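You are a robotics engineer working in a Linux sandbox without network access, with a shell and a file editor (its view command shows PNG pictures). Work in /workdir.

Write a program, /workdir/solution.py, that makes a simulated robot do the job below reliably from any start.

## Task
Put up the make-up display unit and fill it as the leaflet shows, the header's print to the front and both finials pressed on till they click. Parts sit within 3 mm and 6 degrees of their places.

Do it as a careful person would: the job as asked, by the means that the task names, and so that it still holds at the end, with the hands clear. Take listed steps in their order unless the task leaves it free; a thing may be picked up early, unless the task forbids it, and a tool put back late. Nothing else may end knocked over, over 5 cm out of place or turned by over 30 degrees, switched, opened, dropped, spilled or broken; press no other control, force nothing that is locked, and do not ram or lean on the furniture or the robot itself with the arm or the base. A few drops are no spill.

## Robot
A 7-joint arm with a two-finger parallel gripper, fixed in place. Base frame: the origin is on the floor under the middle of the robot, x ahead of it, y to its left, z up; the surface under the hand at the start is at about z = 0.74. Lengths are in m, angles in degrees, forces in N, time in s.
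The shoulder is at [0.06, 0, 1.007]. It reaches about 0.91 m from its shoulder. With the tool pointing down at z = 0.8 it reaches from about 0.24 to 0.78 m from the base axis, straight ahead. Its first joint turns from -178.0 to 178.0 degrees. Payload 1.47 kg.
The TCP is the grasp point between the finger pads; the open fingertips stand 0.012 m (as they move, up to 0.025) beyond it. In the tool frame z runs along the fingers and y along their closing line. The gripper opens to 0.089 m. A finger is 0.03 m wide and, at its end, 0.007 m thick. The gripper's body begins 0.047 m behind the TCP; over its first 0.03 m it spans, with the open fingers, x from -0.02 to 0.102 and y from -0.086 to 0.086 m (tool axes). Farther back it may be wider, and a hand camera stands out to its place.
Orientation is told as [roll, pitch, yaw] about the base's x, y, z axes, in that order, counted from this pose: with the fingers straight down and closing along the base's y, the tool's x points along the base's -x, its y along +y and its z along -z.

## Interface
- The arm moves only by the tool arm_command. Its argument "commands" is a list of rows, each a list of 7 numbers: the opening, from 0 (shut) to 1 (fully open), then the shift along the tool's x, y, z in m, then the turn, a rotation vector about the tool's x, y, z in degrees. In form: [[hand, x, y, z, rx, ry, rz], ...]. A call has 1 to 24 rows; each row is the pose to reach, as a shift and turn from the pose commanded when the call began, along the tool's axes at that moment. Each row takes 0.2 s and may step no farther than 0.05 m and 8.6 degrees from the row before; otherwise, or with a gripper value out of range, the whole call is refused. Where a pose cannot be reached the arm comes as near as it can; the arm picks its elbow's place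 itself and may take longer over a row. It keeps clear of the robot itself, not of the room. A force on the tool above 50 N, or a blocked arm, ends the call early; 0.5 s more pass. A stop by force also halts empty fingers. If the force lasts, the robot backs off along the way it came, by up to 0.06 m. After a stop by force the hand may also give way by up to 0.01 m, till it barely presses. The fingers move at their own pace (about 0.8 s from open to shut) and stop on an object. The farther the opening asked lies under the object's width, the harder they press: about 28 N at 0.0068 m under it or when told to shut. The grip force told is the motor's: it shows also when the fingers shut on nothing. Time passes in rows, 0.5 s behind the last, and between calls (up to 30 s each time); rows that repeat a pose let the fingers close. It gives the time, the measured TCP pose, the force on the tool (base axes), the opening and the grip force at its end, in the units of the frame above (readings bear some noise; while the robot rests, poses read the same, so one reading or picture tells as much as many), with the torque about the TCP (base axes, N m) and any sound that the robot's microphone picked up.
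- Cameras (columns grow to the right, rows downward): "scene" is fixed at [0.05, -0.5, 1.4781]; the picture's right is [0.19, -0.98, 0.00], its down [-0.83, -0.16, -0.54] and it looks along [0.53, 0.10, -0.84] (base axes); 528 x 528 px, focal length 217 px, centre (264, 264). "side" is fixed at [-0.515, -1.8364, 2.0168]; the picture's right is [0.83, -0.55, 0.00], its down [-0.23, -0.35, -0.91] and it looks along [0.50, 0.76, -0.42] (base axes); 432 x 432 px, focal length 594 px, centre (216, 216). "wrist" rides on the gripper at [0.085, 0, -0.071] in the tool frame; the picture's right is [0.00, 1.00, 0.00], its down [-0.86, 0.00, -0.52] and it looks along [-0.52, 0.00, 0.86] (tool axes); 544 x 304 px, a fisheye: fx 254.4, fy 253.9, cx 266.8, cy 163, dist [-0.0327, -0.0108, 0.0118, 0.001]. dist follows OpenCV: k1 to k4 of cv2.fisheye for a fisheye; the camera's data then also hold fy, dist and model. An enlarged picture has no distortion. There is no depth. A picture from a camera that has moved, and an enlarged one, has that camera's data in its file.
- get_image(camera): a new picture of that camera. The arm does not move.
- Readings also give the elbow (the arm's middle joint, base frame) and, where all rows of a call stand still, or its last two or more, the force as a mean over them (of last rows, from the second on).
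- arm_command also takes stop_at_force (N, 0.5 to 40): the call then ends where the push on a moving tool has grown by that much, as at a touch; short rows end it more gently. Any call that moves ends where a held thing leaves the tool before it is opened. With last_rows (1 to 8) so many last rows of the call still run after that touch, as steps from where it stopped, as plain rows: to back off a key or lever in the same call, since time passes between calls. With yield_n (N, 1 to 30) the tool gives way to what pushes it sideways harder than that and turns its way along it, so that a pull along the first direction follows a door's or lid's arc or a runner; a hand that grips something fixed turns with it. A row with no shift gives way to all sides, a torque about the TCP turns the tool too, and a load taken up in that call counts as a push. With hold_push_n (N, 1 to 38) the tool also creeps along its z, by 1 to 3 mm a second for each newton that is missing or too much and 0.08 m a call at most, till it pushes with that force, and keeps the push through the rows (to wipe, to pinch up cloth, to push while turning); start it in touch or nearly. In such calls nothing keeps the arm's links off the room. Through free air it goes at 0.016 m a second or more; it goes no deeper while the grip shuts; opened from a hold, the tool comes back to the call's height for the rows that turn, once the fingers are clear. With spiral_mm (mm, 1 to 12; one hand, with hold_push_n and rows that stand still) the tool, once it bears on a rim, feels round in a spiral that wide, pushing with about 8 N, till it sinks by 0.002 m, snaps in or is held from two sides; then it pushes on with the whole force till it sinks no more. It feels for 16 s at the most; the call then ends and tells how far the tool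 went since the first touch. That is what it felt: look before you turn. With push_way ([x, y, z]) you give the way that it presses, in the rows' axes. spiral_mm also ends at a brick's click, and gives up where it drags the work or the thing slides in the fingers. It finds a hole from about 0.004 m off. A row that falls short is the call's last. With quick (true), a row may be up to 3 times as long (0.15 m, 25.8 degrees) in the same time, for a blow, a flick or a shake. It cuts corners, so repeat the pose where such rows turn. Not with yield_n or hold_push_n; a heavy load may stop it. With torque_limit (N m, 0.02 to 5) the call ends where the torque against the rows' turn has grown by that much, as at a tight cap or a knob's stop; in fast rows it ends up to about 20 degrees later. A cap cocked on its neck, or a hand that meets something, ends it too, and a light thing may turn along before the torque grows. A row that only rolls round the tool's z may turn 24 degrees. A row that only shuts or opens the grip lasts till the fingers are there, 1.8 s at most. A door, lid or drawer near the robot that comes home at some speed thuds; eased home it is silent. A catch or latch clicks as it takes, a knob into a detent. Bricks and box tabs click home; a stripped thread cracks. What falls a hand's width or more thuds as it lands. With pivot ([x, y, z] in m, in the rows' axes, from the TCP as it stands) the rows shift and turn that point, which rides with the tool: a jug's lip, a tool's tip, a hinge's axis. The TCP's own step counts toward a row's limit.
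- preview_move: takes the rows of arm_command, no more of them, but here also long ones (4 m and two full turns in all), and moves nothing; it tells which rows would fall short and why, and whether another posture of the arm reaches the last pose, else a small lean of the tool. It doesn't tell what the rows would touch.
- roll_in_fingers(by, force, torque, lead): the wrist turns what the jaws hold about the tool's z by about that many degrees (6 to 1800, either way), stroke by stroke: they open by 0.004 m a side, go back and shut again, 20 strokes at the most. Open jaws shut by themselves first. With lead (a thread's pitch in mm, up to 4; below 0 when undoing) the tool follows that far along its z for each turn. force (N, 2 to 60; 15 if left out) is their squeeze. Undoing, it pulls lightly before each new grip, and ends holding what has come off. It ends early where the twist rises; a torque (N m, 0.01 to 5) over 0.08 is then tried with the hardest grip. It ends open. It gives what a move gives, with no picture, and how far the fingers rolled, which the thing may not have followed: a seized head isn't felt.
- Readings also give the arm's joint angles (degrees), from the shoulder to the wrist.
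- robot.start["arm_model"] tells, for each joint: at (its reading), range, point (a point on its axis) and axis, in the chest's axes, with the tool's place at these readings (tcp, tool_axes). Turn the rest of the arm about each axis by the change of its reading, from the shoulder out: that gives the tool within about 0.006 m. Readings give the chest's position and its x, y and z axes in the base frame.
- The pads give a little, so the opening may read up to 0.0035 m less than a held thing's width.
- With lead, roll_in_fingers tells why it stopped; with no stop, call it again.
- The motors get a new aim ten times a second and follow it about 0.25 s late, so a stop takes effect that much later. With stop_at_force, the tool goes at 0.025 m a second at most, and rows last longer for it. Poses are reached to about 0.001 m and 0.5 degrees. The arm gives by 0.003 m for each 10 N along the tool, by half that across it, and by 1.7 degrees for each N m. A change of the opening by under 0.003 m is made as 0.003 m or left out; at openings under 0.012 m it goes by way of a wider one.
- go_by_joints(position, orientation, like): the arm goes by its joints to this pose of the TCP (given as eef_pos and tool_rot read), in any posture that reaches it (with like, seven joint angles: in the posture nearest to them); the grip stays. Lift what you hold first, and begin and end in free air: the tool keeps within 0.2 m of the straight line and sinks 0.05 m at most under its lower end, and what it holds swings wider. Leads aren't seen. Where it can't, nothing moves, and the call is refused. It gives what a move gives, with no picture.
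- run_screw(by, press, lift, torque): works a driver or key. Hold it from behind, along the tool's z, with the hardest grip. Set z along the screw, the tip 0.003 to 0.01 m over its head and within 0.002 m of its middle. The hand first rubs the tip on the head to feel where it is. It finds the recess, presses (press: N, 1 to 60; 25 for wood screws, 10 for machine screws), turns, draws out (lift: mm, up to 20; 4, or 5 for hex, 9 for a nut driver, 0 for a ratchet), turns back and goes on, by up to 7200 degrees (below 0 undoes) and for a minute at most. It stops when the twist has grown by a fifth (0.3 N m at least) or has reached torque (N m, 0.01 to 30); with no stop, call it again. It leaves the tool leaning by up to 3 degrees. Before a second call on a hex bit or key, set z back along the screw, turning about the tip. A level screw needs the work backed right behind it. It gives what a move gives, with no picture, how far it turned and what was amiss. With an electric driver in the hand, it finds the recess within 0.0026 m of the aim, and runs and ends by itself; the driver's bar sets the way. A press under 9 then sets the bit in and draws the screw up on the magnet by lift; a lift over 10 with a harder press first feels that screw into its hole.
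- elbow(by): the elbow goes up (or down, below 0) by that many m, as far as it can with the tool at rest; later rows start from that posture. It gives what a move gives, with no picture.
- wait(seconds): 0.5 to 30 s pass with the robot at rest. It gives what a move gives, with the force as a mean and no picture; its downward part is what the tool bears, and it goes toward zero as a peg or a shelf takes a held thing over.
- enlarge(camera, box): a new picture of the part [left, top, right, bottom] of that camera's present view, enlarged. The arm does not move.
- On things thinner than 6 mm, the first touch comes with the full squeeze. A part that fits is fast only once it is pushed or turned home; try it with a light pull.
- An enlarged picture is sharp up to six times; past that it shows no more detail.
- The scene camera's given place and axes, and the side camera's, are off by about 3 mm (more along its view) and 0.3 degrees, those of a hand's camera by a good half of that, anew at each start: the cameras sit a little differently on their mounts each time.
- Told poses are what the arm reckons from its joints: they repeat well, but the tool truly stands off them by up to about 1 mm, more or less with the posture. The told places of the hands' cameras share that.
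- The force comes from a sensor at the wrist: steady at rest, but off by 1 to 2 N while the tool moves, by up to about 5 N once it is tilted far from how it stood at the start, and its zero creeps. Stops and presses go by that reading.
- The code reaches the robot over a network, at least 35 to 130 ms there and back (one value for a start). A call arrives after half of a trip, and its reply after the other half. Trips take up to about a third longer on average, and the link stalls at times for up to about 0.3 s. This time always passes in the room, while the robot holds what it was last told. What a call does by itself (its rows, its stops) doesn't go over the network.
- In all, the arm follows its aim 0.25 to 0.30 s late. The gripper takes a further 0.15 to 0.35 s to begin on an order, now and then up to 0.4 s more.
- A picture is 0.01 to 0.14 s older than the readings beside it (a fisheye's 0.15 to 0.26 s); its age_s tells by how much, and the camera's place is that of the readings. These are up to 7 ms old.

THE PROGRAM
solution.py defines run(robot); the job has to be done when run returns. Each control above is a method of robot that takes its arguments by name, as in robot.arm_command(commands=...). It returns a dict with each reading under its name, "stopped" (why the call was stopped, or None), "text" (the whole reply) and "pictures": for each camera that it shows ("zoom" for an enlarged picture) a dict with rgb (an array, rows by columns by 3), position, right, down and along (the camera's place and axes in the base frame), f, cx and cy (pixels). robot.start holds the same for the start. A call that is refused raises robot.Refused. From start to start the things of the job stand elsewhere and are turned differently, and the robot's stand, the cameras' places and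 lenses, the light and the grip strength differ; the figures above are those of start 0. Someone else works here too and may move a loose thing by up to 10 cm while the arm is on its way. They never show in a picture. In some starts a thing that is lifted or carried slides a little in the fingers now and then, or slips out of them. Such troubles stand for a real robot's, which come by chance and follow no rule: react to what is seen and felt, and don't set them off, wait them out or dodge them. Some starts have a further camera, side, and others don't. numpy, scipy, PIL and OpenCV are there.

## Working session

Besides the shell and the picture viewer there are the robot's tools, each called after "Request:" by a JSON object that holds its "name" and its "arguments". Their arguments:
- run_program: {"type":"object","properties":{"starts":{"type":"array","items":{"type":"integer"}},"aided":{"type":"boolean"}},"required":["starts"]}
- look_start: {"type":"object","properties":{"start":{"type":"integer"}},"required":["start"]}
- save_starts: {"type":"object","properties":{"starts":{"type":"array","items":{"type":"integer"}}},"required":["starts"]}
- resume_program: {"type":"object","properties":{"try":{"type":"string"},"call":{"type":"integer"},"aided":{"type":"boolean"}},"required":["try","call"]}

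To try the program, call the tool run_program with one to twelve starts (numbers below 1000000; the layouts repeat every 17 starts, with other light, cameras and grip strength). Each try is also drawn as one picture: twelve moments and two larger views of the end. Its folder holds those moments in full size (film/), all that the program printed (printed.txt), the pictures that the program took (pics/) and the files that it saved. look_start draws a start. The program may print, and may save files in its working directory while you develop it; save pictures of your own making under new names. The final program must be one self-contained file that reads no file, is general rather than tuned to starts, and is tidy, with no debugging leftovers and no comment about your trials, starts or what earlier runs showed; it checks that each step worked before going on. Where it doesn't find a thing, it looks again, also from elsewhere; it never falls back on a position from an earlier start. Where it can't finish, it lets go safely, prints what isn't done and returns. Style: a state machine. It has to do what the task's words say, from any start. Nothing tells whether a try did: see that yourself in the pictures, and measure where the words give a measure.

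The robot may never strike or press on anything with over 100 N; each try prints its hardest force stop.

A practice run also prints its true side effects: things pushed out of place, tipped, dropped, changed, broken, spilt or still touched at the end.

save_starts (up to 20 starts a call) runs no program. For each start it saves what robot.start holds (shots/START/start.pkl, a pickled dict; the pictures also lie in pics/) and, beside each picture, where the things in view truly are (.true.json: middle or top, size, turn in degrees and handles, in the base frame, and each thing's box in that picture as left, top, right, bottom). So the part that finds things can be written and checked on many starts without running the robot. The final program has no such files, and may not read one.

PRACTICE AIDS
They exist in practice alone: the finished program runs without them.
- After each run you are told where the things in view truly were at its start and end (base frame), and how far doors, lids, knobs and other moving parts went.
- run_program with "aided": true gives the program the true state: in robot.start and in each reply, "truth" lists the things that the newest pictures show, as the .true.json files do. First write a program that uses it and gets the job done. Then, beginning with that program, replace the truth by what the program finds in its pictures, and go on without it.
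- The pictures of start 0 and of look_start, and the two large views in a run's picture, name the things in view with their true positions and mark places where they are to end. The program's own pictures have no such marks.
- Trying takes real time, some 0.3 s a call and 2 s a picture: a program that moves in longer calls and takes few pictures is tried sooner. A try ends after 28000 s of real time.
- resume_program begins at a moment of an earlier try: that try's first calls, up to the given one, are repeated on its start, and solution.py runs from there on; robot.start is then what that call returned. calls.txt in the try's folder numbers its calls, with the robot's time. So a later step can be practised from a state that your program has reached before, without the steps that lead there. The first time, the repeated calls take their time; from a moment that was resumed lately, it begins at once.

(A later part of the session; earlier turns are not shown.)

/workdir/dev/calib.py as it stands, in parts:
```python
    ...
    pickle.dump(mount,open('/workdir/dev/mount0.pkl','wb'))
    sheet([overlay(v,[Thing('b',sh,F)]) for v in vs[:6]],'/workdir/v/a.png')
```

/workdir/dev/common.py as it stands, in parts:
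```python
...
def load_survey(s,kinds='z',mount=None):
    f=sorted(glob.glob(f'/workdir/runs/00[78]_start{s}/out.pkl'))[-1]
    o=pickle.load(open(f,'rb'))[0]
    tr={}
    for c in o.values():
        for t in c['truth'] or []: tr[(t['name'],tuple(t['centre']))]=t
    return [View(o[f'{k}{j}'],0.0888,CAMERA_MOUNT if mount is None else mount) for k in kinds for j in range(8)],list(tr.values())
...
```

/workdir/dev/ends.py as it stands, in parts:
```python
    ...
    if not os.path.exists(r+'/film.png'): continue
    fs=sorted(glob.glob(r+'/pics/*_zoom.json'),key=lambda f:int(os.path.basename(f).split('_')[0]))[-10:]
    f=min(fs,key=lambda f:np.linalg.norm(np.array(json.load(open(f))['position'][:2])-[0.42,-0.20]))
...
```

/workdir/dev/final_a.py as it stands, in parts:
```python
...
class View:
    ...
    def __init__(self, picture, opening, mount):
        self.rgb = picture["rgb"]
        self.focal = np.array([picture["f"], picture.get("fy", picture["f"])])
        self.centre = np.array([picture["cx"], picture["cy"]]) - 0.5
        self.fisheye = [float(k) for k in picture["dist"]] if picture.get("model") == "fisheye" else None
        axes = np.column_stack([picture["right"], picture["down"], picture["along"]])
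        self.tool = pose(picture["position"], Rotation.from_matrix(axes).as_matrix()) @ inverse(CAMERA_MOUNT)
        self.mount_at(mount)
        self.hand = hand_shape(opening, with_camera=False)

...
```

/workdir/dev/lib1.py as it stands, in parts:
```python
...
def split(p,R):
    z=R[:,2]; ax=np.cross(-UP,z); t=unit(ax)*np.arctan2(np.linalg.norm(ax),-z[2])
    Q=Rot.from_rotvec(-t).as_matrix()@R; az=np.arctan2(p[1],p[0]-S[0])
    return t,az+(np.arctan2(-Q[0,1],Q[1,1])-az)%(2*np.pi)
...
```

Request:
{"name": "run_program", "arguments": {"starts": [211,212,213,214,215,216,217]}}

```text
start 211: the program ran to its end; ended at 800 s after 574 calls; force stops 0; side effects: none; picture: runs/034_start211/film.png
truly, at the start (base frame, m): tester unit base middle [0.582, 0.03, 0.763], turned -90.0 degrees; lipstick rail middle [0.522, 0.35, 0.764], turned -92.0 degrees; beige tester lipstick middle [0.645, 0.469, 0.777], turned -180.0 degrees; pink tester lipstick middle [0.435, 0.378, 0.749], turned -25.0 degrees; orange tester lipstick middle [0.696, 0.438, 0.785], turned -139.0 degrees; red tester lipstick middle [0.455, 0.292, 0.777], turned -89.0 degrees; purple tester lipstick middle [0.566, 0.217, 0.785], turned -86.0 degrees; brown tester lipstick middle [0.637, 0.376, 0.785], turned 16.0 degrees; pink shadow pot middle [0.479, -0.247, 0.76], turned -176.0 degrees; gold shadow pot middle [0.457, -0.146, 0.758], turned 39.0 degrees; teal shadow pot middle [0.517, -0.362, 0.76], turned -90.0 degrees; purple shadow pot middle [0.608, -0.221, 0.76], turned -110.0 degrees; light foundation bottle middle [0.548, -0.28, 0.792], turned -116.0 degrees; dark foundation bottle middle [0.412, -0.311, 0.754], turned -90.0 degrees; grooved post middle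 [0.607, -0.16, 0.818], turned -90.0 degrees; grooved post middle [0.607, -0.36, 0.818], turned -90.0 degrees
truly, at the end (base frame, m): tester unit base middle [0.582, 0.03, 0.763], turned -90.0 degrees; lipstick rail middle [0.577, 0.029, 0.769], turned -90.0 degrees; beige tester lipstick middle [0.577, 0.099, 0.798], turned -180.0 degrees; pink tester lipstick middle [0.577, 0.071, 0.798], turned 0.0 degrees; orange tester lipstick middle [0.577, 0.044, 0.798], turned 0.0 degrees; red tester lipstick middle [0.577, 0.015, 0.798], turned -90.0 degrees; purple tester lipstick middle [0.577, -0.013, 0.798], turned -180.0 degrees; brown tester lipstick middle [0.578, -0.041, 0.798], turned 89.0 degrees; pink shadow pot middle [0.517, 0.12, 0.766], turned -143.0 degrees; gold shadow pot middle [0.517, 0.06, 0.766], turned 173.0 degrees; teal shadow pot middle [0.518, 0.001, 0.766], turned -56.0 degrees; purple shadow pot middle [0.518, -0.061, 0.766], turned -119.0 degrees; light foundation bottle middle [0.578, 0.141, 0.797], turned -10.0 degrees; dark foundation bottle middle [0.578, -0.08, 0.797], turned -143.0 degrees; grooved post middle [0.65, 0.135, 0.823], turned -90.0 degrees; grooved post middle [0.65, -0.075, 0.823], turned -90.0 degrees
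carry: the arm didn't get where it should (stopped in row 8: the held thing left the tool; the commanded pose is now the measured one)
The display unit is up and filled.

start 212: the program ran to its end; ended at 795 s after 538 calls; force stops 0; side effects: none; picture: runs/034_start212/film.png
truly, at the start (base frame, m): tester unit base middle [0.632, -0.02, 0.763], turned -90.0 degrees; lipstick rail middle [0.551, 0.308, 0.764], turned -94.0 degrees; beige tester lipstick middle [0.798, 0.328, 0.754], turned -101.0 degrees; pink tester lipstick middle [0.465, 0.426, 0.749], turned 152.0 degrees; orange tester lipstick middle [0.464, 0.296, 0.749], turned -95.0 degrees; red tester lipstick middle [0.665, 0.228, 0.785], turned 58.0 degrees; purple tester lipstick middle [0.732, 0.231, 0.785], turned -174.0 degrees; brown tester lipstick middle [0.618, 0.255, 0.785], turned 133.0 degrees; pink shadow pot middle [0.492, -0.33, 0.752], turned -37.0 degrees; gold shadow pot middle [0.567, -0.208, 0.76], turned -90.0 degrees; teal shadow pot middle [0.526, -0.4, 0.76], turned -12.0 degrees; purple shadow pot middle [0.567, -0.276, 0.76], turned -90.0 degrees; light foundation bottle middle [0.593, -0.352, 0.792], turned -98.0 degrees; dark foundation bottle middle [0.658, -0.306, 0.792], turned 105.0 degrees; grooved post middle [0.657, -0.21, 0.818], turned -90.0 degrees; grooved post middle [0.657, -0.41, 0.818], turned -90.0 degrees
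truly, at the end (base frame, m): tester unit base middle [0.632, -0.02, 0.763], turned -90.0 degrees; lipstick rail middle [0.628, -0.021, 0.769], turned 90.0 degrees; beige tester lipstick middle [0.629, 0.049, 0.798], turned 180.0 degrees; pink tester lipstick middle [0.629, 0.022, 0.798], turned 89.0 degrees; orange tester lipstick middle [0.628, -0.006, 0.798], turned 90.0 degrees; red tester lipstick middle [0.629, -0.035, 0.798], turned 0.0 degrees; purple tester lipstick middle [0.628, -0.062, 0.798], turned -90.0 degrees; brown tester lipstick middle [0.628, -0.091, 0.798], turned 0.0 degrees; pink shadow pot middle [0.569, 0.07, 0.766], turned 4.0 degrees; gold shadow pot middle [0.569, 0.01, 0.766], turned -60.0 degrees; teal shadow pot middle [0.569, -0.05, 0.766], turned 33.0 degrees; purple shadow pot middle [0.568, -0.11, 0.766], turned -65.0 degrees; light foundation bottle middle [0.628, 0.09, 0.797], turned 5.0 degrees; dark foundation bottle middle [0.627, -0.13, 0.797], turned 59.0 degrees; grooved post middle [0.7, 0.085, 0.823], turned -90.0 degrees; grooved post middle [0.7, -0.125, 0.823], turned -90.0 degrees
The display unit is up and filled.

start 213: the program ran to its end; ended at 791 s after 597 calls; force stops 0; side effects: none; picture: runs/034_start213/film.png
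truly, at the start (base frame, m): tester unit base middle [0.532, 0.03, 0.763], turned -90.0 degrees; lipstick rail middle [0.379, 0.296, 0.756], turned 86.0 degrees; beige tester lipstick middle [0.529, 0.378, 0.785], turned -43.0 degrees; pink tester lipstick middle [0.587, 0.322, 0.785], turned 141.0 degrees; orange tester lipstick middle [0.594, 0.507, 0.749], turned -5.0 degrees; red tester lipstick middle [0.583, 0.221, 0.785], turned -148.0 degrees; purple tester lipstick middle [0.576, 0.38, 0.785], turned 112.0 degrees; brown tester lipstick middle [0.661, 0.319, 0.777], turned 102.0 degrees; pink shadow pot middle [0.409, -0.347, 0.757], turned -161.0 degrees; gold shadow pot middle [0.463, -0.167, 0.76], turned -87.0 degrees; teal shadow pot middle [0.589, -0.241, 0.76], turned 147.0 degrees; purple shadow pot middle [0.493, -0.218, 0.76], turned -93.0 degrees; light foundation bottle middle [0.554, -0.311, 0.792], turned 103.0 degrees; dark foundation bottle middle [0.477, -0.312, 0.792], turned -162.0 degrees; grooved post middle [0.553, -0.165, 0.818], turned -87.0 degrees; grooved post middle [0.563, -0.365, 0.818], turned -87.0 degrees
truly, at the end (base frame, m): tester unit base middle [0.532, 0.03, 0.763], turned -90.0 degrees; lipstick rail middle [0.529, 0.03, 0.769], turned 90.0 degrees; beige tester lipstick middle [0.529, 0.099, 0.798], turned -90.0 degrees; pink tester lipstick middle [0.529, 0.071, 0.798], turned 0.0 degrees; orange tester lipstick middle [0.529, 0.044, 0.798], turned -180.0 degrees; red tester lipstick middle [0.529, 0.015, 0.798], turned 179.0 degrees; purple tester lipstick middle [0.529, -0.013, 0.798], turned 0.0 degrees; brown tester lipstick middle [0.528, -0.04, 0.798], turned 179.0 degrees; pink shadow pot middle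 [0.468, 0.119, 0.766], turned -27.0 degrees; gold shadow pot middle [0.468, 0.059, 0.766], turned -39.0 degrees; teal shadow pot middle [0.469, 0.0, 0.766], turned 144.0 degrees; purple shadow pot middle [0.467, -0.06, 0.766], turned -104.0 degrees; light foundation bottle middle [0.528, 0.139, 0.797], turned -117.0 degrees; dark foundation bottle middle [0.529, -0.081, 0.797], turned 157.0 degrees; grooved post middle [0.6, -0.076, 0.823], turned -90.0 degrees; grooved post middle [0.6, 0.135, 0.823], turned -90.0 degrees
set_down: the orange lipstick didn't meet the ground where it should
approach: the orange lipstick isn't where it was
The display unit is up and filled.

start 214: the program ran to its end; ended at 693 s after 475 calls; force stops 0; side effects: none; picture: runs/034_start214/film.png
truly, at the start (base frame, m): tester unit base middle [0.578, -0.018, 0.763], turned -91.0 degrees; lipstick rail middle [0.476, 0.389, 0.764], turned 70.0 degrees; beige tester lipstick middle [0.477, 0.198, 0.785], turned -158.0 degrees; pink tester lipstick middle [0.647, 0.226, 0.785], turned 10.0 degrees; orange tester lipstick middle [0.562, 0.302, 0.785], turned 144.0 degrees; red tester lipstick middle [0.616, 0.368, 0.785], turned 119.0 degrees; purple tester lipstick middle [0.637, 0.161, 0.785], turned 51.0 degrees; brown tester lipstick middle [0.578, 0.442, 0.777], turned 115.0 degrees; pink shadow pot middle [0.571, -0.371, 0.76], turned 87.0 degrees; gold shadow pot middle [0.533, -0.199, 0.76], turned -12.0 degrees; teal shadow pot middle [0.5, -0.405, 0.76], turned -113.0 degrees; purple shadow pot middle [0.442, -0.329, 0.752], turned 106.0 degrees; light foundation bottle middle [0.664, -0.342, 0.792], turned 60.0 degrees; dark foundation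 bottle middle [0.607, -0.285, 0.792], turned -12.0 degrees; grooved post middle [0.636, -0.218, 0.818], turned -94.0 degrees; grooved post middle [0.624, -0.418, 0.818], turned -94.0 degrees
truly, at the end (base frame, m): tester unit base middle [0.578, -0.018, 0.763], turned -91.0 degrees; lipstick rail middle [0.575, -0.019, 0.769], turned -91.0 degrees; beige tester lipstick middle [0.576, 0.051, 0.798], turned 178.0 degrees; pink tester lipstick middle [0.575, 0.023, 0.798], turned 179.0 degrees; orange tester lipstick middle [0.575, -0.006, 0.798], turned -1.0 degrees; red tester lipstick middle [0.574, -0.033, 0.798], turned -91.0 degrees; purple tester lipstick middle [0.574, -0.061, 0.798], turned -91.0 degrees; brown tester lipstick middle [0.574, -0.089, 0.798], turned 88.0 degrees; pink shadow pot middle [0.516, 0.073, 0.766], turned 89.0 degrees; gold shadow pot middle [0.515, 0.013, 0.766], turned 37.0 degrees; teal shadow pot middle [0.514, -0.047, 0.766], turned -78.0 degrees; purple shadow pot middle [0.512, -0.107, 0.766], turned 141.0 degrees; light foundation bottle middle [0.576, 0.091, 0.797], turned -170.0 degrees; dark foundation bottle middle [0.572, -0.128, 0.797], turned -31.0 degrees; grooved post middle [0.648, 0.085, 0.823], turned -91.0 degrees; grooved post middle [0.644, -0.125, 0.823], turned -91.0 degrees
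The display unit is up and filled.

start 215: the program ran to its end; ended at 777 s after 568 calls; force stops 0; side effects: none; picture: runs/034_start215/film.png
truly, at the start (base frame, m): tester unit base middle [0.489, -0.071, 0.763], turned -88.0 degrees; lipstick rail middle [0.378, 0.278, 0.764], turned -96.0 degrees; beige tester lipstick middle [0.431, 0.185, 0.785], turned 70.0 degrees; pink tester lipstick middle [0.61, 0.369, 0.777], turned 99.0 degrees; orange tester lipstick middle [0.551, 0.226, 0.785], turned 91.0 degrees; red tester lipstick middle [0.469, 0.41, 0.749], turned 74.0 degrees; purple tester lipstick middle [0.653, 0.208, 0.749], turned -74.0 degrees; brown tester lipstick middle [0.596, 0.262, 0.785], turned -62.0 degrees; pink shadow pot middle [0.384, -0.454, 0.76], turned 75.0 degrees; gold shadow pot middle [0.418, -0.242, 0.76], turned -179.0 degrees; teal shadow pot middle [0.336, -0.375, 0.752], turned 53.0 degrees; purple shadow pot middle [0.485, -0.397, 0.76], turned -2.0 degrees; light foundation bottle middle [0.314, -0.293, 0.754], turned -90.0 degrees; dark foundation bottle middle [0.478, -0.318, 0.792], turned -74.0 degrees; grooved post middle [0.507, -0.26, 0.818], turned -90.0 degrees; grooved post middle [0.507, -0.46, 0.818], turned -90.0 degrees
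truly, at the end (base frame, m): tester unit base middle [0.489, -0.071, 0.763], turned -88.0 degrees; lipstick rail middle [0.486, -0.072, 0.769], turned 92.0 degrees; beige tester lipstick middle [0.483, -0.002, 0.798], turned 2.0 degrees; pink tester lipstick middle [0.483, -0.03, 0.798], turned -88.0 degrees; orange tester lipstick middle [0.485, -0.059, 0.798], turned -88.0 degrees; red tester lipstick middle [0.486, -0.086, 0.798], turned 2.0 degrees; purple tester lipstick middle [0.488, -0.114, 0.798], turned 93.0 degrees; brown tester lipstick middle [0.489, -0.142, 0.798], turned -89.0 degrees; pink shadow pot middle [0.421, 0.016, 0.766], turned 130.0 degrees; gold shadow pot middle [0.425, -0.044, 0.766], turned -114.0 degrees; teal shadow pot middle [0.426, -0.103, 0.766], turned -46.0 degrees; purple shadow pot middle [0.428, -0.163, 0.766], turned 96.0 degrees; light foundation bottle middle [0.481, 0.038, 0.797], turned 35.0 degrees; dark foundation bottle middle [0.49, -0.181, 0.797], turned -65.0 degrees; grooved post middle [0.553, 0.036, 0.823], turned -89.0 degrees; grooved post middle [0.561, -0.173, 0.823], turned -88.0 degrees
approach: the purple lipstick isn't where it was
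The display unit is up and filled.

start 216: the program ran to its end; ended at 994 s after 712 calls; force stops 0; side effects: none; picture: runs/034_start216/film.png
truly, at the start (base frame, m): tester unit base middle [0.482, -0.12, 0.763], turned -90.0 degrees; lipstick rail middle [0.359, 0.286, 0.764], turned 125.0 degrees; beige tester lipstick middle [0.391, 0.125, 0.785], turned 139.0 degrees; pink tester lipstick middle [0.549, 0.201, 0.785], turned -117.0 degrees; orange tester lipstick middle [0.551, 0.158, 0.785], turned -82.0 degrees; red tester lipstick middle [0.45, 0.212, 0.785], turned 124.0 degrees; purple tester lipstick middle [0.566, 0.288, 0.785], turned 138.0 degrees; brown tester lipstick middle [0.413, 0.172, 0.785], turned -63.0 degrees; pink shadow pot middle [0.38, -0.432, 0.76], turned -25.0 degrees; gold shadow pot middle [0.425, -0.309, 0.76], turned -93.0 degrees; teal shadow pot middle [0.477, -0.448, 0.76], turned -153.0 degrees; purple shadow pot middle [0.44, -0.518, 0.76], turned -106.0 degrees; light foundation bottle middle [0.315, -0.325, 0.754], turned 87.0 degrees; dark foundation bottle middle [0.527, -0.393, 0.792], turned -33.0 degrees; grooved post middle [0.515, -0.315, 0.818], turned -93.0 degrees; grooved post middle [0.505, -0.515, 0.818], turned -93.0 degrees
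truly, at the end (base frame, m): tester unit base middle [0.482, -0.12, 0.763], turned -90.0 degrees; lipstick rail middle [0.479, -0.121, 0.769], turned -90.0 degrees; beige tester lipstick middle [0.479, -0.051, 0.798], turned 91.0 degrees; pink tester lipstick middle [0.479, -0.079, 0.798], turned 90.0 degrees; orange tester lipstick middle [0.479, -0.107, 0.798], turned -179.0 degrees; red tester lipstick middle [0.479, -0.134, 0.798], turned 90.0 degrees; purple tester lipstick middle [0.479, -0.163, 0.798], turned 1.0 degrees; brown tester lipstick middle [0.479, -0.191, 0.798], turned -180.0 degrees; pink shadow pot middle [0.418, -0.03, 0.766], turned 24.0 degrees; gold shadow pot middle [0.419, -0.091, 0.766], turned -62.0 degrees; teal shadow pot middle [0.419, -0.151, 0.766], turned -77.0 degrees; purple shadow pot middle [0.418, -0.211, 0.766], turned -136.0 degrees; light foundation bottle middle [0.479, -0.01, 0.797], turned 166.0 degrees; dark foundation bottle middle [0.478, -0.23, 0.797], turned -71.0 degrees; grooved post middle [0.55, -0.015, 0.823], turned -90.0 degrees; grooved post middle [0.55, -0.225, 0.823], turned -90.0 degrees
carry: the arm didn't get where it should (stopped in row 4: the held thing left the tool; the commanded pose is now the measured one)
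carry: the arm didn't get where it should (stopped in row 16: the held thing left the tool; the commanded pose is now the measured one)
approach: the dark bottle isn't where it was
approach: the dark bottle isn't where it was
approach: the purple pot isn't where it was
The display unit is up and filled.

start 217: the program ran to its end; ended at 874 s after 622 calls; force stops 0; side effects: none; picture: runs/034_start217/film.png
truly, at the start (base frame, m): tester unit base middle [0.482, -0.07, 0.763], turned -90.0 degrees; lipstick rail middle [0.529, 0.227, 0.764], turned 1.0 degrees; beige tester lipstick middle [0.58, 0.103, 0.785], turned -39.0 degrees; pink tester lipstick middle [0.376, 0.242, 0.785], turned 10.0 degrees; orange tester lipstick middle [0.422, 0.369, 0.777], turned 100.0 degrees; red tester lipstick middle [0.541, 0.108, 0.785], turned 147.0 degrees; purple tester lipstick middle [0.317, 0.164, 0.749], turned 4.0 degrees; brown tester lipstick middle [0.635, 0.162, 0.749], turned 10.0 degrees; pink shadow pot middle [0.379, -0.404, 0.758], turned 87.0 degrees; gold shadow pot middle [0.602, -0.507, 0.758], turned -153.0 degrees; teal shadow pot middle [0.436, -0.463, 0.76], turned -91.0 degrees; purple shadow pot middle [0.449, -0.378, 0.76], turned 163.0 degrees; light foundation bottle middle [0.554, -0.326, 0.792], turned 5.0 degrees; dark foundation bottle middle [0.353, -0.314, 0.784], turned -163.0 degrees; grooved post middle [0.528, -0.262, 0.818], turned -91.0 degrees; grooved post middle [0.526, -0.462, 0.818], turned -91.0 degrees
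truly, at the end (base frame, m): tester unit base middle [0.482, -0.07, 0.763], turned -90.0 degrees; lipstick rail middle [0.479, -0.071, 0.769], turned -90.0 degrees; beige tester lipstick middle [0.479, -0.001, 0.798], turned 0.0 degrees; pink tester lipstick middle [0.479, -0.029, 0.798], turned -90.0 degrees; orange tester lipstick middle [0.478, -0.057, 0.798], turned 0.0 degrees; red tester lipstick middle [0.479, -0.085, 0.798], turned 0.0 degrees; purple tester lipstick middle [0.479, -0.113, 0.798], turned 180.0 degrees; brown tester lipstick middle [0.478, -0.141, 0.798], turned 0.0 degrees; pink shadow pot middle [0.418, 0.019, 0.766], turned -93.0 degrees; gold shadow pot middle [0.419, -0.04, 0.766], turned -29.0 degrees; teal shadow pot middle [0.419, -0.1, 0.766], turned -39.0 degrees; purple shadow pot middle [0.419, -0.16, 0.766], turned -124.0 degrees; light foundation bottle middle [0.478, 0.039, 0.797], turned 119.0 degrees; dark foundation bottle middle [0.479, -0.18, 0.797], turned 171.0 degrees; grooved post middle [0.55, 0.035, 0.823], turned -90.0 degrees; grooved post middle [0.55, -0.175, 0.823], turned -90.0 degrees
carry: the arm didn't get where it should (stopped in row 18: the held thing left the tool; the commanded pose is now the measured one)
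carry: the arm didn't get where it should (stopped in row 6: the held thing left the tool; the commanded pose is now the measured one)
The display unit is up and filled.
```

```bash
cd /workdir; cat > dev/ends2.py <<'E'
"""ends2.py GLOB: the late view (wide or close) that shows most of the unit, cropped to it"""
import sys,glob,json,os,cv2,numpy as np
ims=[]
for r in sorted(sum((glob.glob('/workdir/runs/'+g) for g in sys.argv[1:]),[])):
    fs=sorted(glob.glob(r+'/pics/*_zoom.json'),key=lambda f:int(os.path.basename(f).split('_')[0]))[-10:]
    pair=[]
    for at in ([0.42,-0.20],[0.55,-0.05]):
        f=min(fs,key=lambda f:np.linalg.norm(np.array(json.load(open(f))['position'][:2])-at))
        pair.append(cv2.resize(cv2.imread(f[:-5]+'.png')[:440,:440],(330,330),interpolation=cv2.INTER_AREA))
    im=np.hstack(pair); cv2.putText(im,os.path.basename(r),(3,325),0,0.55,(0,255,255),2); ims.append(im)
c=2; ims+=[0*ims[0]]*(-len(ims)%c)
cv2.imwrite('/workdir/v/a.png',np.vstack([np.hstack(ims[i:i+c]) for i in range(0,len(ims),c)]))
E
python3 dev/ends2.py '034_*'; for r in runs/034_*; do echo $r $(grep -c -i -e snap -e click $r/calls.txt); done; head -c 400 runs/034_start211/calls.txt
```

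```text
runs/034_start211 0
runs/034_start212 0
runs/034_start213 0
runs/034_start214 0
runs/034_start215 0
runs/034_start216 0
runs/034_start217 0
1 2.2 s arm_command
2 5.8 s go_by_joints
3 5.9 s get_image
4 6.0 s enlarge
5 7.5 s go_by_joints
6 7.6 s get_image
7 7.7 s enlarge
8 9.2 s go_by_joints
9 9.3 s get_image
10 9.3 s enlarge
11 11.7 s go_by_joints
12 11.8 s get_image
13 11.9 s enlarge
14 14.3 s go_by_joints
15 14.4 s get_image
16 14.5 s enlarge
17 16.7 s go_by_joints
18 16.7 s get_image
19 16.8 s enlarge
20 18.8 s go_by_joints
21 18.9 
```

View /workdir/v/a.png

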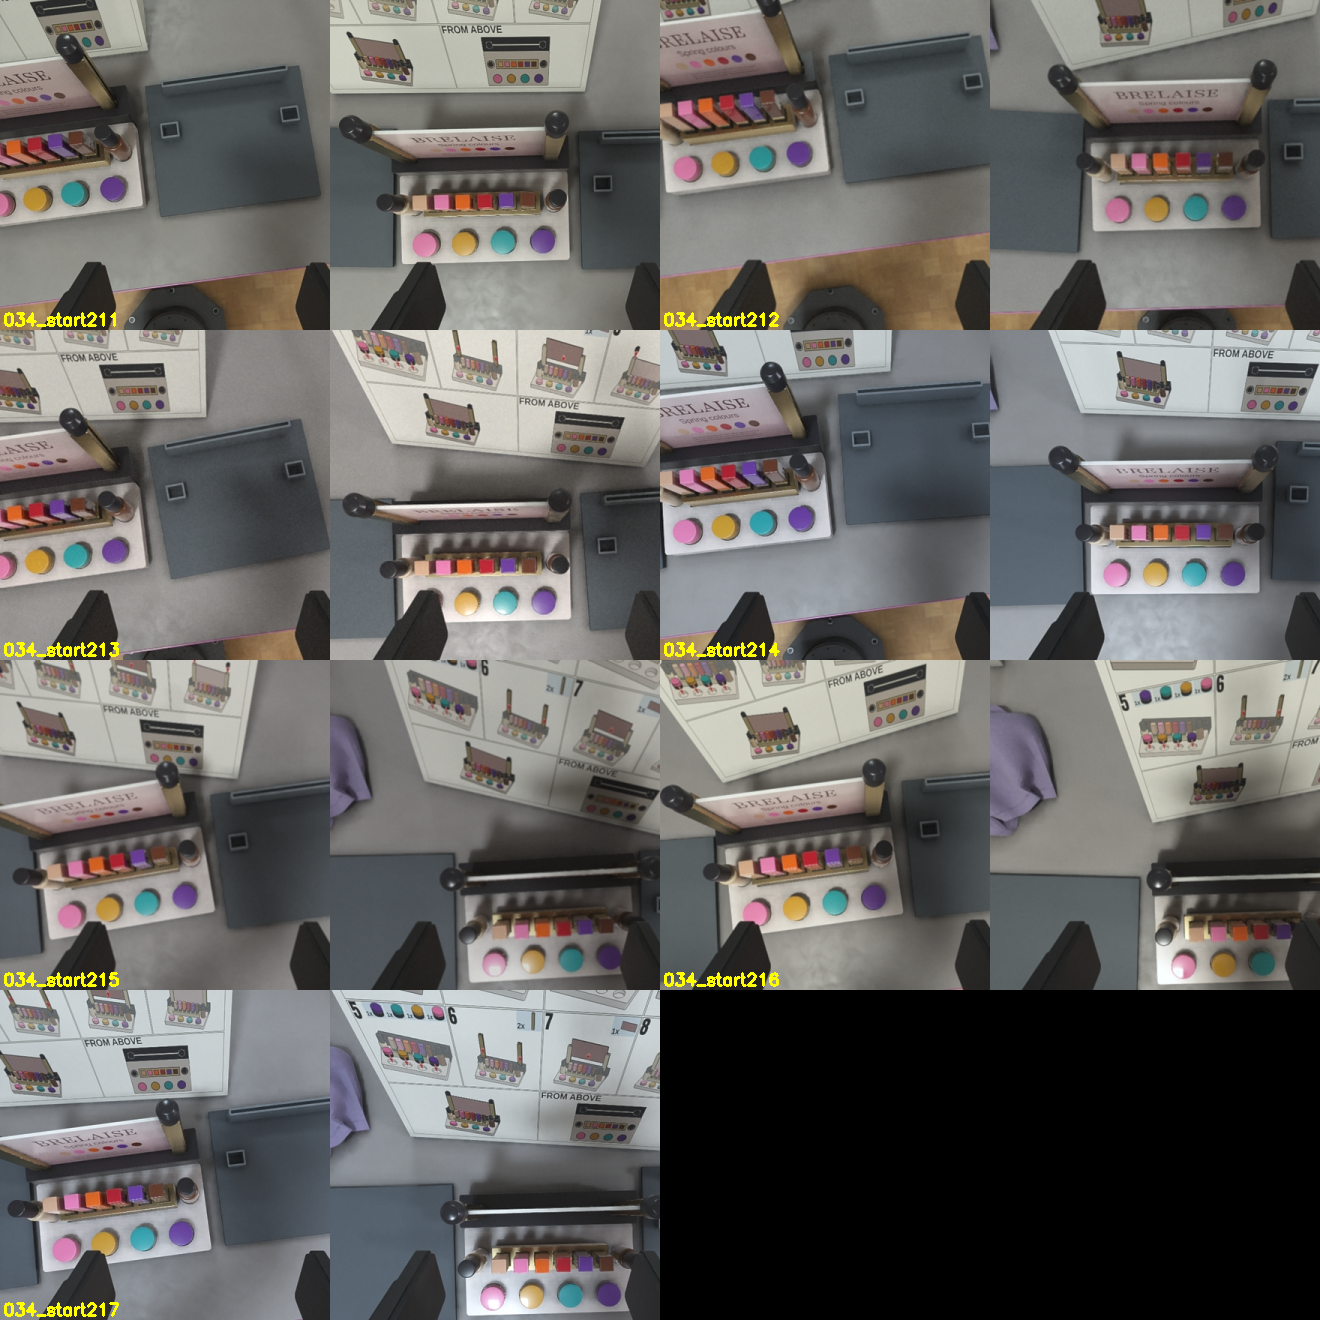

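```bash
cd /workdir && cmp solution.py dev/final_a.py && echo same && wc -l solution.py && ls -d tries/* 2>/dev/null | tail -10; ls
```

```text
same
2521 solution.py
__pycache__
build.sh
crop.py
dev
lg.sh
pics
runs
shots
solution.py
src
start0
sv
tr.sh
truth_all.txt
v
```

Request:
{"name": "run_program", "arguments": {"starts": [218,219,220,221,222,223,224]}}

```text
start 218: the program ran to its end; ended at 724 s after 513 calls; force stops 0; side effects: none; picture: runs/035_start218/film.png
truly, at the start (base frame, m): tester unit base middle [0.532, -0.12, 0.763], turned -90.0 degrees; lipstick rail middle [0.562, 0.312, 0.764], turned -48.0 degrees; beige tester lipstick middle [0.696, 0.057, 0.749], turned 21.0 degrees; pink tester lipstick middle [0.533, 0.163, 0.785], turned 115.0 degrees; orange tester lipstick middle [0.569, 0.117, 0.785], turned 134.0 degrees; red tester lipstick middle [0.658, 0.121, 0.785], turned -128.0 degrees; purple tester lipstick middle [0.476, 0.134, 0.785], turned -50.0 degrees; brown tester lipstick middle [0.661, 0.196, 0.785], turned 34.0 degrees; pink shadow pot middle [0.403, -0.324, 0.757], turned -22.0 degrees; gold shadow pot middle [0.463, -0.529, 0.76], turned 90.0 degrees; teal shadow pot middle [0.391, -0.506, 0.752], turned 109.0 degrees; purple shadow pot middle [0.498, -0.362, 0.76], turned 175.0 degrees; light foundation bottle middle [0.465, -0.435, 0.792], turned 28.0 degrees; dark foundation bottle middle [0.401, -0.381, 0.784], turned -136.0 degrees; grooved post middle [0.557, -0.31, 0.818], turned -90.0 degrees; grooved post middle [0.557, -0.51, 0.818], turned -90.0 degrees
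truly, at the end (base frame, m): tester unit base middle [0.532, -0.12, 0.763], turned -90.0 degrees; lipstick rail middle [0.527, -0.121, 0.769], turned -90.0 degrees; beige tester lipstick middle [0.528, -0.051, 0.798], turned -90.0 degrees; pink tester lipstick middle [0.528, -0.078, 0.798], turned 90.0 degrees; orange tester lipstick middle [0.528, -0.107, 0.798], turned 0.0 degrees; red tester lipstick middle [0.528, -0.135, 0.798], turned 90.0 degrees; purple tester lipstick middle [0.528, -0.163, 0.798], turned -179.0 degrees; brown tester lipstick middle [0.527, -0.191, 0.798], turned 90.0 degrees; pink shadow pot middle [0.469, -0.03, 0.766], turned -35.0 degrees; gold shadow pot middle [0.468, -0.091, 0.766], turned 137.0 degrees; teal shadow pot middle [0.469, -0.15, 0.766], turned 16.0 degrees; purple shadow pot middle [0.468, -0.21, 0.766], turned 131.0 degrees; light foundation bottle middle [0.528, -0.009, 0.797], turned -2.0 degrees; dark foundation bottle middle [0.529, -0.23, 0.797], turned -176.0 degrees; grooved post middle [0.6, -0.015, 0.823], turned -89.0 degrees; grooved post middle [0.6, -0.225, 0.823], turned -90.0 degrees
The display unit is up and filled.

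start 219: the program ran to its end; ended at 695 s after 500 calls; force stops 0; side effects: none; picture: runs/035_start219/film.png
truly, at the start (base frame, m): tester unit base middle [0.482, -0.02, 0.763], turned -90.0 degrees; lipstick rail middle [0.355, 0.318, 0.762], turned 66.0 degrees; beige tester lipstick middle [0.466, 0.265, 0.785], turned 155.0 degrees; pink tester lipstick middle [0.594, 0.194, 0.785], turned -82.0 degrees; orange tester lipstick middle [0.586, 0.279, 0.785], turned -166.0 degrees; red tester lipstick middle [0.52, 0.165, 0.785], turned 48.0 degrees; purple tester lipstick middle [0.534, 0.208, 0.785], turned -82.0 degrees; brown tester lipstick middle [0.526, 0.325, 0.785], turned 125.0 degrees; pink shadow pot middle [0.357, -0.373, 0.758], turned -170.0 degrees; gold shadow pot middle [0.437, -0.196, 0.76], turned 158.0 degrees; teal shadow pot middle [0.339, -0.226, 0.752], turned 29.0 degrees; purple shadow pot middle [0.527, -0.293, 0.76], turned 87.0 degrees; light foundation bottle middle [0.442, -0.316, 0.792], turned 38.0 degrees; dark foundation bottle middle [0.319, -0.311, 0.754], turned -91.0 degrees; grooved post middle [0.507, -0.21, 0.818], turned -90.0 degrees; grooved post middle [0.507, -0.41, 0.818], turned -90.0 degrees
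truly, at the end (base frame, m): tester unit base middle [0.482, -0.02, 0.763], turned -90.0 degrees; lipstick rail middle [0.479, -0.02, 0.769], turned -90.0 degrees; beige tester lipstick middle [0.479, 0.05, 0.798], turned 91.0 degrees; pink tester lipstick middle [0.479, 0.021, 0.798], turned -180.0 degrees; orange tester lipstick middle [0.479, -0.007, 0.798], turned 89.0 degrees; red tester lipstick middle [0.479, -0.035, 0.798], turned 0.0 degrees; purple tester lipstick middle [0.479, -0.063, 0.798], turned -179.0 degrees; brown tester lipstick middle [0.479, -0.09, 0.798], turned -180.0 degrees; pink shadow pot middle [0.417, 0.07, 0.766], turned 11.0 degrees; gold shadow pot middle [0.419, 0.01, 0.766], turned 138.0 degrees; teal shadow pot middle [0.419, -0.05, 0.766], turned 49.0 degrees; purple shadow pot middle [0.419, -0.111, 0.766], turned 99.0 degrees; light foundation bottle middle [0.478, 0.09, 0.797], turned 143.0 degrees; dark foundation bottle middle [0.477, -0.13, 0.797], turned -175.0 degrees; grooved post middle [0.55, 0.085, 0.823], turned -90.0 degrees; grooved post middle [0.55, -0.125, 0.823], turned -89.0 degrees
The display unit is up and filled.

start 220: the program ran to its end; ended at 826 s after 589 calls; force stops 0; side effects: none; picture: runs/035_start220/film.png
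truly, at the start (base frame, m): tester unit base middle [0.537, -0.12, 0.763], turned -91.0 degrees; lipstick rail middle [0.457, 0.201, 0.764], turned -92.0 degrees; beige tester lipstick middle [0.362, 0.104, 0.749], turned 110.0 degrees; pink tester lipstick middle [0.643, 0.044, 0.785], turned -148.0 degrees; orange tester lipstick middle [0.564, 0.364, 0.749], turned 13.0 degrees; red tester lipstick middle [0.363, 0.188, 0.749], turned 88.0 degrees; purple tester lipstick middle [0.505, 0.219, 0.785], turned 99.0 degrees; brown tester lipstick middle [0.626, 0.207, 0.785], turned 151.0 degrees; pink shadow pot middle [0.54, -0.458, 0.76], turned 61.0 degrees; gold shadow pot middle [0.482, -0.306, 0.76], turned -92.0 degrees; teal shadow pot middle [0.467, -0.477, 0.76], turned -177.0 degrees; purple shadow pot middle [0.419, -0.367, 0.757], turned 163.0 degrees; light foundation bottle middle [0.512, -0.378, 0.792], turned -23.0 degrees; dark foundation bottle middle [0.583, -0.402, 0.792], turned 158.0 degrees; grooved post middle [0.572, -0.31, 0.818], turned -92.0 degrees; grooved post middle [0.566, -0.51, 0.818], turned -92.0 degrees
truly, at the end (base frame, m): tester unit base middle [0.537, -0.12, 0.763], turned -91.0 degrees; lipstick rail middle [0.534, -0.12, 0.769], turned 89.0 degrees; beige tester lipstick middle [0.535, -0.05, 0.798], turned 90.0 degrees; pink tester lipstick middle [0.535, -0.078, 0.798], turned 179.0 degrees; orange tester lipstick middle [0.534, -0.106, 0.798], turned -91.0 degrees; red tester lipstick middle [0.534, -0.134, 0.798], turned -91.0 degrees; purple tester lipstick middle [0.533, -0.163, 0.798], turned 89.0 degrees; brown tester lipstick middle [0.532, -0.19, 0.798], turned -1.0 degrees; pink shadow pot middle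 [0.475, -0.029, 0.766], turned 65.0 degrees; gold shadow pot middle [0.474, -0.089, 0.766], turned -30.0 degrees; teal shadow pot middle [0.473, -0.149, 0.766], turned 88.0 degrees; purple shadow pot middle [0.471, -0.209, 0.766], turned 31.0 degrees; light foundation bottle middle [0.535, -0.009, 0.797], turned -69.0 degrees; dark foundation bottle middle [0.531, -0.23, 0.797], turned 118.0 degrees; grooved post middle [0.607, -0.016, 0.823], turned -91.0 degrees; grooved post middle [0.603, -0.226, 0.823], turned -91.0 degrees
The display unit is up and filled.

start 221: the program ran to its end; ended at 699 s after 483 calls; force stops 0; side effects: none; picture: runs/035_start221/film.png
truly, at the start (base frame, m): tester unit base middle [0.548, -0.119, 0.763], turned -90.0 degrees; lipstick rail middle [0.617, 0.318, 0.764], turned 66.0 degrees; beige tester lipstick middle [0.444, 0.26, 0.785], turned 124.0 degrees; pink tester lipstick middle [0.585, 0.185, 0.785], turned 177.0 degrees; orange tester lipstick middle [0.518, 0.307, 0.785], turned -139.0 degrees; red tester lipstick middle [0.539, 0.21, 0.785], turned -128.0 degrees; purple tester lipstick middle [0.462, 0.144, 0.785], turned 50.0 degrees; brown tester lipstick middle [0.592, 0.112, 0.785], turned 152.0 degrees; pink shadow pot middle [0.425, -0.375, 0.757], turned 96.0 degrees; gold shadow pot middle [0.483, -0.292, 0.76], turned 172.0 degrees; teal shadow pot middle [0.396, -0.493, 0.752], turned -161.0 degrees; purple shadow pot middle [0.487, -0.38, 0.76], turned -89.0 degrees; light foundation bottle middle [0.613, -0.452, 0.792], turned 150.0 degrees; dark foundation bottle middle [0.54, -0.398, 0.792], turned 50.0 degrees; grooved post middle [0.576, -0.313, 0.818], turned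 -89.0 degrees; grooved post middle [0.578, -0.513, 0.818], turned -89.0 degrees
truly, at the end (base frame, m): tester unit base middle [0.548, -0.119, 0.763], turned -90.0 degrees; lipstick rail middle [0.544, -0.12, 0.769], turned -91.0 degrees; beige tester lipstick middle [0.545, -0.049, 0.798], turned 89.0 degrees; pink tester lipstick middle [0.545, -0.078, 0.798], turned 89.0 degrees; orange tester lipstick middle [0.544, -0.106, 0.798], turned 89.0 degrees; red tester lipstick middle [0.544, -0.134, 0.798], turned 89.0 degrees; purple tester lipstick middle [0.544, -0.162, 0.798], turned -90.0 degrees; brown tester lipstick middle [0.544, -0.19, 0.798], turned 89.0 degrees; pink shadow pot middle [0.485, -0.029, 0.766], turned 99.0 degrees; gold shadow pot middle [0.485, -0.089, 0.766], turned -133.0 degrees; teal shadow pot middle [0.483, -0.148, 0.766], turned 110.0 degrees; purple shadow pot middle [0.483, -0.209, 0.766], turned -43.0 degrees; light foundation bottle middle [0.544, -0.008, 0.797], turned 139.0 degrees; dark foundation bottle middle [0.543, -0.229, 0.797], turned -3.0 degrees; grooved post middle [0.617, -0.015, 0.823], turned -90.0 degrees; grooved post middle [0.615, -0.224, 0.823], turned -90.0 degrees
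The display unit is up and filled.

start 222: the program ran to its end; ended at 732 s after 519 calls; force stops 0; side effects: none; picture: runs/035_start222/film.png
truly, at the start (base frame, m): tester unit base middle [0.582, -0.07, 0.763], turned -90.0 degrees; lipstick rail middle [0.484, 0.293, 0.764], turned -15.0 degrees; beige tester lipstick middle [0.646, 0.115, 0.785], turned 52.0 degrees; pink tester lipstick middle [0.705, 0.271, 0.785], turned 42.0 degrees; orange tester lipstick middle [0.655, 0.163, 0.785], turned -27.0 degrees; red tester lipstick middle [0.692, 0.221, 0.785], turned 93.0 degrees; purple tester lipstick middle [0.662, 0.351, 0.785], turned 13.0 degrees; brown tester lipstick middle [0.493, 0.183, 0.785], turned -49.0 degrees; pink shadow pot middle [0.523, -0.355, 0.76], turned -166.0 degrees; gold shadow pot middle [0.552, -0.26, 0.76], turned 36.0 degrees; teal shadow pot middle [0.458, -0.468, 0.758], turned 176.0 degrees; purple shadow pot middle [0.64, -0.321, 0.76], turned -88.0 degrees; light foundation bottle middle [0.419, -0.272, 0.754], turned -90.0 degrees; dark foundation bottle middle [0.438, -0.377, 0.784], turned 92.0 degrees; grooved post middle [0.607, -0.26, 0.818], turned -90.0 degrees; grooved post middle [0.607, -0.46, 0.818], turned -90.0 degrees
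truly, at the end (base frame, m): tester unit base middle [0.582, -0.07, 0.763], turned -90.0 degrees; lipstick rail middle [0.579, -0.071, 0.769], turned -90.0 degrees; beige tester lipstick middle [0.579, -0.001, 0.798], turned 0.0 degrees; pink tester lipstick middle [0.579, -0.029, 0.798], turned -90.0 degrees; orange tester lipstick middle [0.579, -0.057, 0.798], turned -180.0 degrees; red tester lipstick middle [0.578, -0.085, 0.798], turned 90.0 degrees; purple tester lipstick middle [0.579, -0.113, 0.798], turned 90.0 degrees; brown tester lipstick middle [0.579, -0.141, 0.798], turned -180.0 degrees; pink shadow pot middle [0.519, 0.02, 0.766], turned -130.0 degrees; gold shadow pot middle [0.519, -0.041, 0.766], turned 35.0 degrees; teal shadow pot middle [0.518, -0.1, 0.766], turned 174.0 degrees; purple shadow pot middle [0.518, -0.16, 0.766], turned -110.0 degrees; light foundation bottle middle [0.579, 0.039, 0.797], turned 10.0 degrees; dark foundation bottle middle [0.578, -0.18, 0.797], turned 49.0 degrees; grooved post middle [0.65, 0.034, 0.823], turned -90.0 degrees; grooved post middle [0.65, -0.175, 0.823], turned -90.0 degrees
The display unit is up and filled.

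start 223: the program ran to its end; ended at 747 s after 524 calls; force stops 0; side effects: none; picture: runs/035_start223/film.png
truly, at the start (base frame, m): tester unit base middle [0.532, -0.12, 0.763], turned -90.0 degrees; lipstick rail middle [0.407, 0.247, 0.763], turned -127.0 degrees; beige tester lipstick middle [0.695, 0.143, 0.749], turned -66.0 degrees; pink tester lipstick middle [0.532, 0.221, 0.785], turned -18.0 degrees; orange tester lipstick middle [0.649, 0.319, 0.785], turned -164.0 degrees; red tester lipstick middle [0.52, 0.303, 0.785], turned -177.0 degrees; purple tester lipstick middle [0.574, 0.287, 0.785], turned 45.0 degrees; brown tester lipstick middle [0.503, 0.269, 0.785], turned -25.0 degrees; pink shadow pot middle [0.387, -0.333, 0.752], turned -24.0 degrees; gold shadow pot middle [0.456, -0.309, 0.76], turned 111.0 degrees; teal shadow pot middle [0.49, -0.52, 0.76], turned -87.0 degrees; purple shadow pot middle [0.483, -0.385, 0.76], turned -87.0 degrees; light foundation bottle middle [0.58, -0.391, 0.792], turned 77.0 degrees; dark foundation bottle middle [0.473, -0.445, 0.792], turned -59.0 degrees; grooved post middle [0.569, -0.314, 0.818], turned -87.0 degrees; grooved post middle [0.579, -0.514, 0.818], turned -87.0 degrees
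truly, at the end (base frame, m): tester unit base middle [0.532, -0.12, 0.763], turned -90.0 degrees; lipstick rail middle [0.529, -0.121, 0.769], turned 90.0 degrees; beige tester lipstick middle [0.529, -0.051, 0.798], turned -90.0 degrees; pink tester lipstick middle [0.529, -0.078, 0.798], turned 0.0 degrees; orange tester lipstick middle [0.529, -0.107, 0.798], turned 90.0 degrees; red tester lipstick middle [0.529, -0.135, 0.798], turned 0.0 degrees; purple tester lipstick middle [0.529, -0.163, 0.798], turned -90.0 degrees; brown tester lipstick middle [0.529, -0.19, 0.798], turned 180.0 degrees; pink shadow pot middle [0.469, -0.03, 0.766], turned 14.0 degrees; gold shadow pot middle [0.468, -0.091, 0.766], turned 137.0 degrees; teal shadow pot middle [0.469, -0.151, 0.766], turned 177.0 degrees; purple shadow pot middle [0.468, -0.21, 0.766], turned 146.0 degrees; light foundation bottle middle [0.529, -0.01, 0.797], turned 46.0 degrees; dark foundation bottle middle [0.529, -0.23, 0.797], turned -84.0 degrees; grooved post middle [0.6, -0.015, 0.823], turned -90.0 degrees; grooved post middle [0.6, -0.225, 0.823], turned -90.0 degrees
carry: the arm didn't get where it should (stopped in row 4: the held thing left the tool; the commanded pose is now the measured one)
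The display unit is up and filled.

start 224: the program ran to its end; ended at 739 s after 539 calls; force stops 0; side effects: none; picture: runs/035_start224/film.png
truly, at the start (base frame, m): tester unit base middle [0.669, -0.029, 0.763], turned -90.0 degrees; lipstick rail middle [0.527, 0.272, 0.764], turned -145.0 degrees; beige tester lipstick middle [0.609, 0.402, 0.785], turned 71.0 degrees; pink tester lipstick middle [0.657, 0.328, 0.785], turned -141.0 degrees; orange tester lipstick middle [0.659, 0.17, 0.785], turned 6.0 degrees; red tester lipstick middle [0.458, 0.417, 0.749], turned -99.0 degrees; purple tester lipstick middle [0.686, 0.28, 0.785], turned 82.0 degrees; brown tester lipstick middle [0.696, 0.396, 0.785], turned 62.0 degrees; pink shadow pot middle [0.643, -0.295, 0.76], turned 9.0 degrees; gold shadow pot middle [0.519, -0.202, 0.76], turned 120.0 degrees; teal shadow pot middle [0.508, -0.392, 0.758], turned -90.0 degrees; purple shadow pot middle [0.567, -0.276, 0.76], turned -90.0 degrees; light foundation bottle middle [0.619, -0.353, 0.792], turned -35.0 degrees; dark foundation bottle middle [0.589, -0.223, 0.792], turned 116.0 degrees; grooved post middle [0.657, -0.21, 0.818], turned -90.0 degrees; grooved post middle [0.657, -0.41, 0.818], turned -90.0 degrees
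truly, at the end (base frame, m): tester unit base middle [0.669, -0.029, 0.763], turned -90.0 degrees; lipstick rail middle [0.665, -0.029, 0.769], turned 90.0 degrees; beige tester lipstick middle [0.665, 0.041, 0.798], turned 0.0 degrees; pink tester lipstick middle [0.664, 0.013, 0.798], turned -90.0 degrees; orange tester lipstick middle [0.665, -0.016, 0.798], turned -90.0 degrees; red tester lipstick middle [0.665, -0.043, 0.798], turned -90.0 degrees; purple tester lipstick middle [0.666, -0.071, 0.798], turned 90.0 degrees; brown tester lipstick middle [0.666, -0.099, 0.798], turned 91.0 degrees; pink shadow pot middle [0.605, 0.06, 0.766], turned 120.0 degrees; gold shadow pot middle [0.606, 0.0, 0.766], turned 138.0 degrees; teal shadow pot middle [0.606, -0.06, 0.766], turned 134.0 degrees; purple shadow pot middle [0.606, -0.119, 0.766], turned -62.0 degrees; light foundation bottle middle [0.665, 0.081, 0.797], turned 79.0 degrees; dark foundation bottle middle [0.665, -0.139, 0.797], turned 69.0 degrees; grooved post middle [0.737, 0.076, 0.823], turned -90.0 degrees; grooved post middle [0.738, -0.134, 0.823], turned -90.0 degrees
grasp: the hand met something on its way down to the red lipstick
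The display unit is up and filled.
```

```bash
cd /workdir && cat dev/ends2.py && python3 dev/ends2.py '035_*' && ls runs/035_start218 runs/035_start218/film | head -50
```

```text
"""ends2.py GLOB: the late view (wide or close) that shows most of the unit, cropped to it"""
import sys,glob,json,os,cv2,numpy as np
ims=[]
for r in sorted(sum((glob.glob('/workdir/runs/'+g) for g in sys.argv[1:]),[])):
    fs=sorted(glob.glob(r+'/pics/*_zoom.json'),key=lambda f:int(os.path.basename(f).split('_')[0]))[-10:]
    pair=[]
    for at in ([0.42,-0.20],[0.55,-0.05]):
        f=min(fs,key=lambda f:np.linalg.norm(np.array(json.load(open(f))['position'][:2])-at))
        pair.append(cv2.resize(cv2.imread(f[:-5]+'.png')[:440,:440],(330,330),interpolation=cv2.INTER_AREA))
    im=np.hstack(pair); cv2.putText(im,os.path.basename(r),(3,325),0,0.55,(0,255,255),2); ims.append(im)
c=2; ims+=[0*ims[0]]*(-len(ims)%c)
cv2.imwrite('/workdir/v/a.png',np.vstack([np.hstack(ims[i:i+c]) for i in range(0,len(ims),c)]))
runs/035_start218:
calls.txt
film
film.png
pics
printed.txt
solution.py

runs/035_start218/film:
00_0s.png
01_25s.png
02_84s.png
03_115s.png
04_150s.png
05_192s.png
06_238s.png
07_300s.png
08_383s.png
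09_498s.png
10_617s.png
11_724s.png
```

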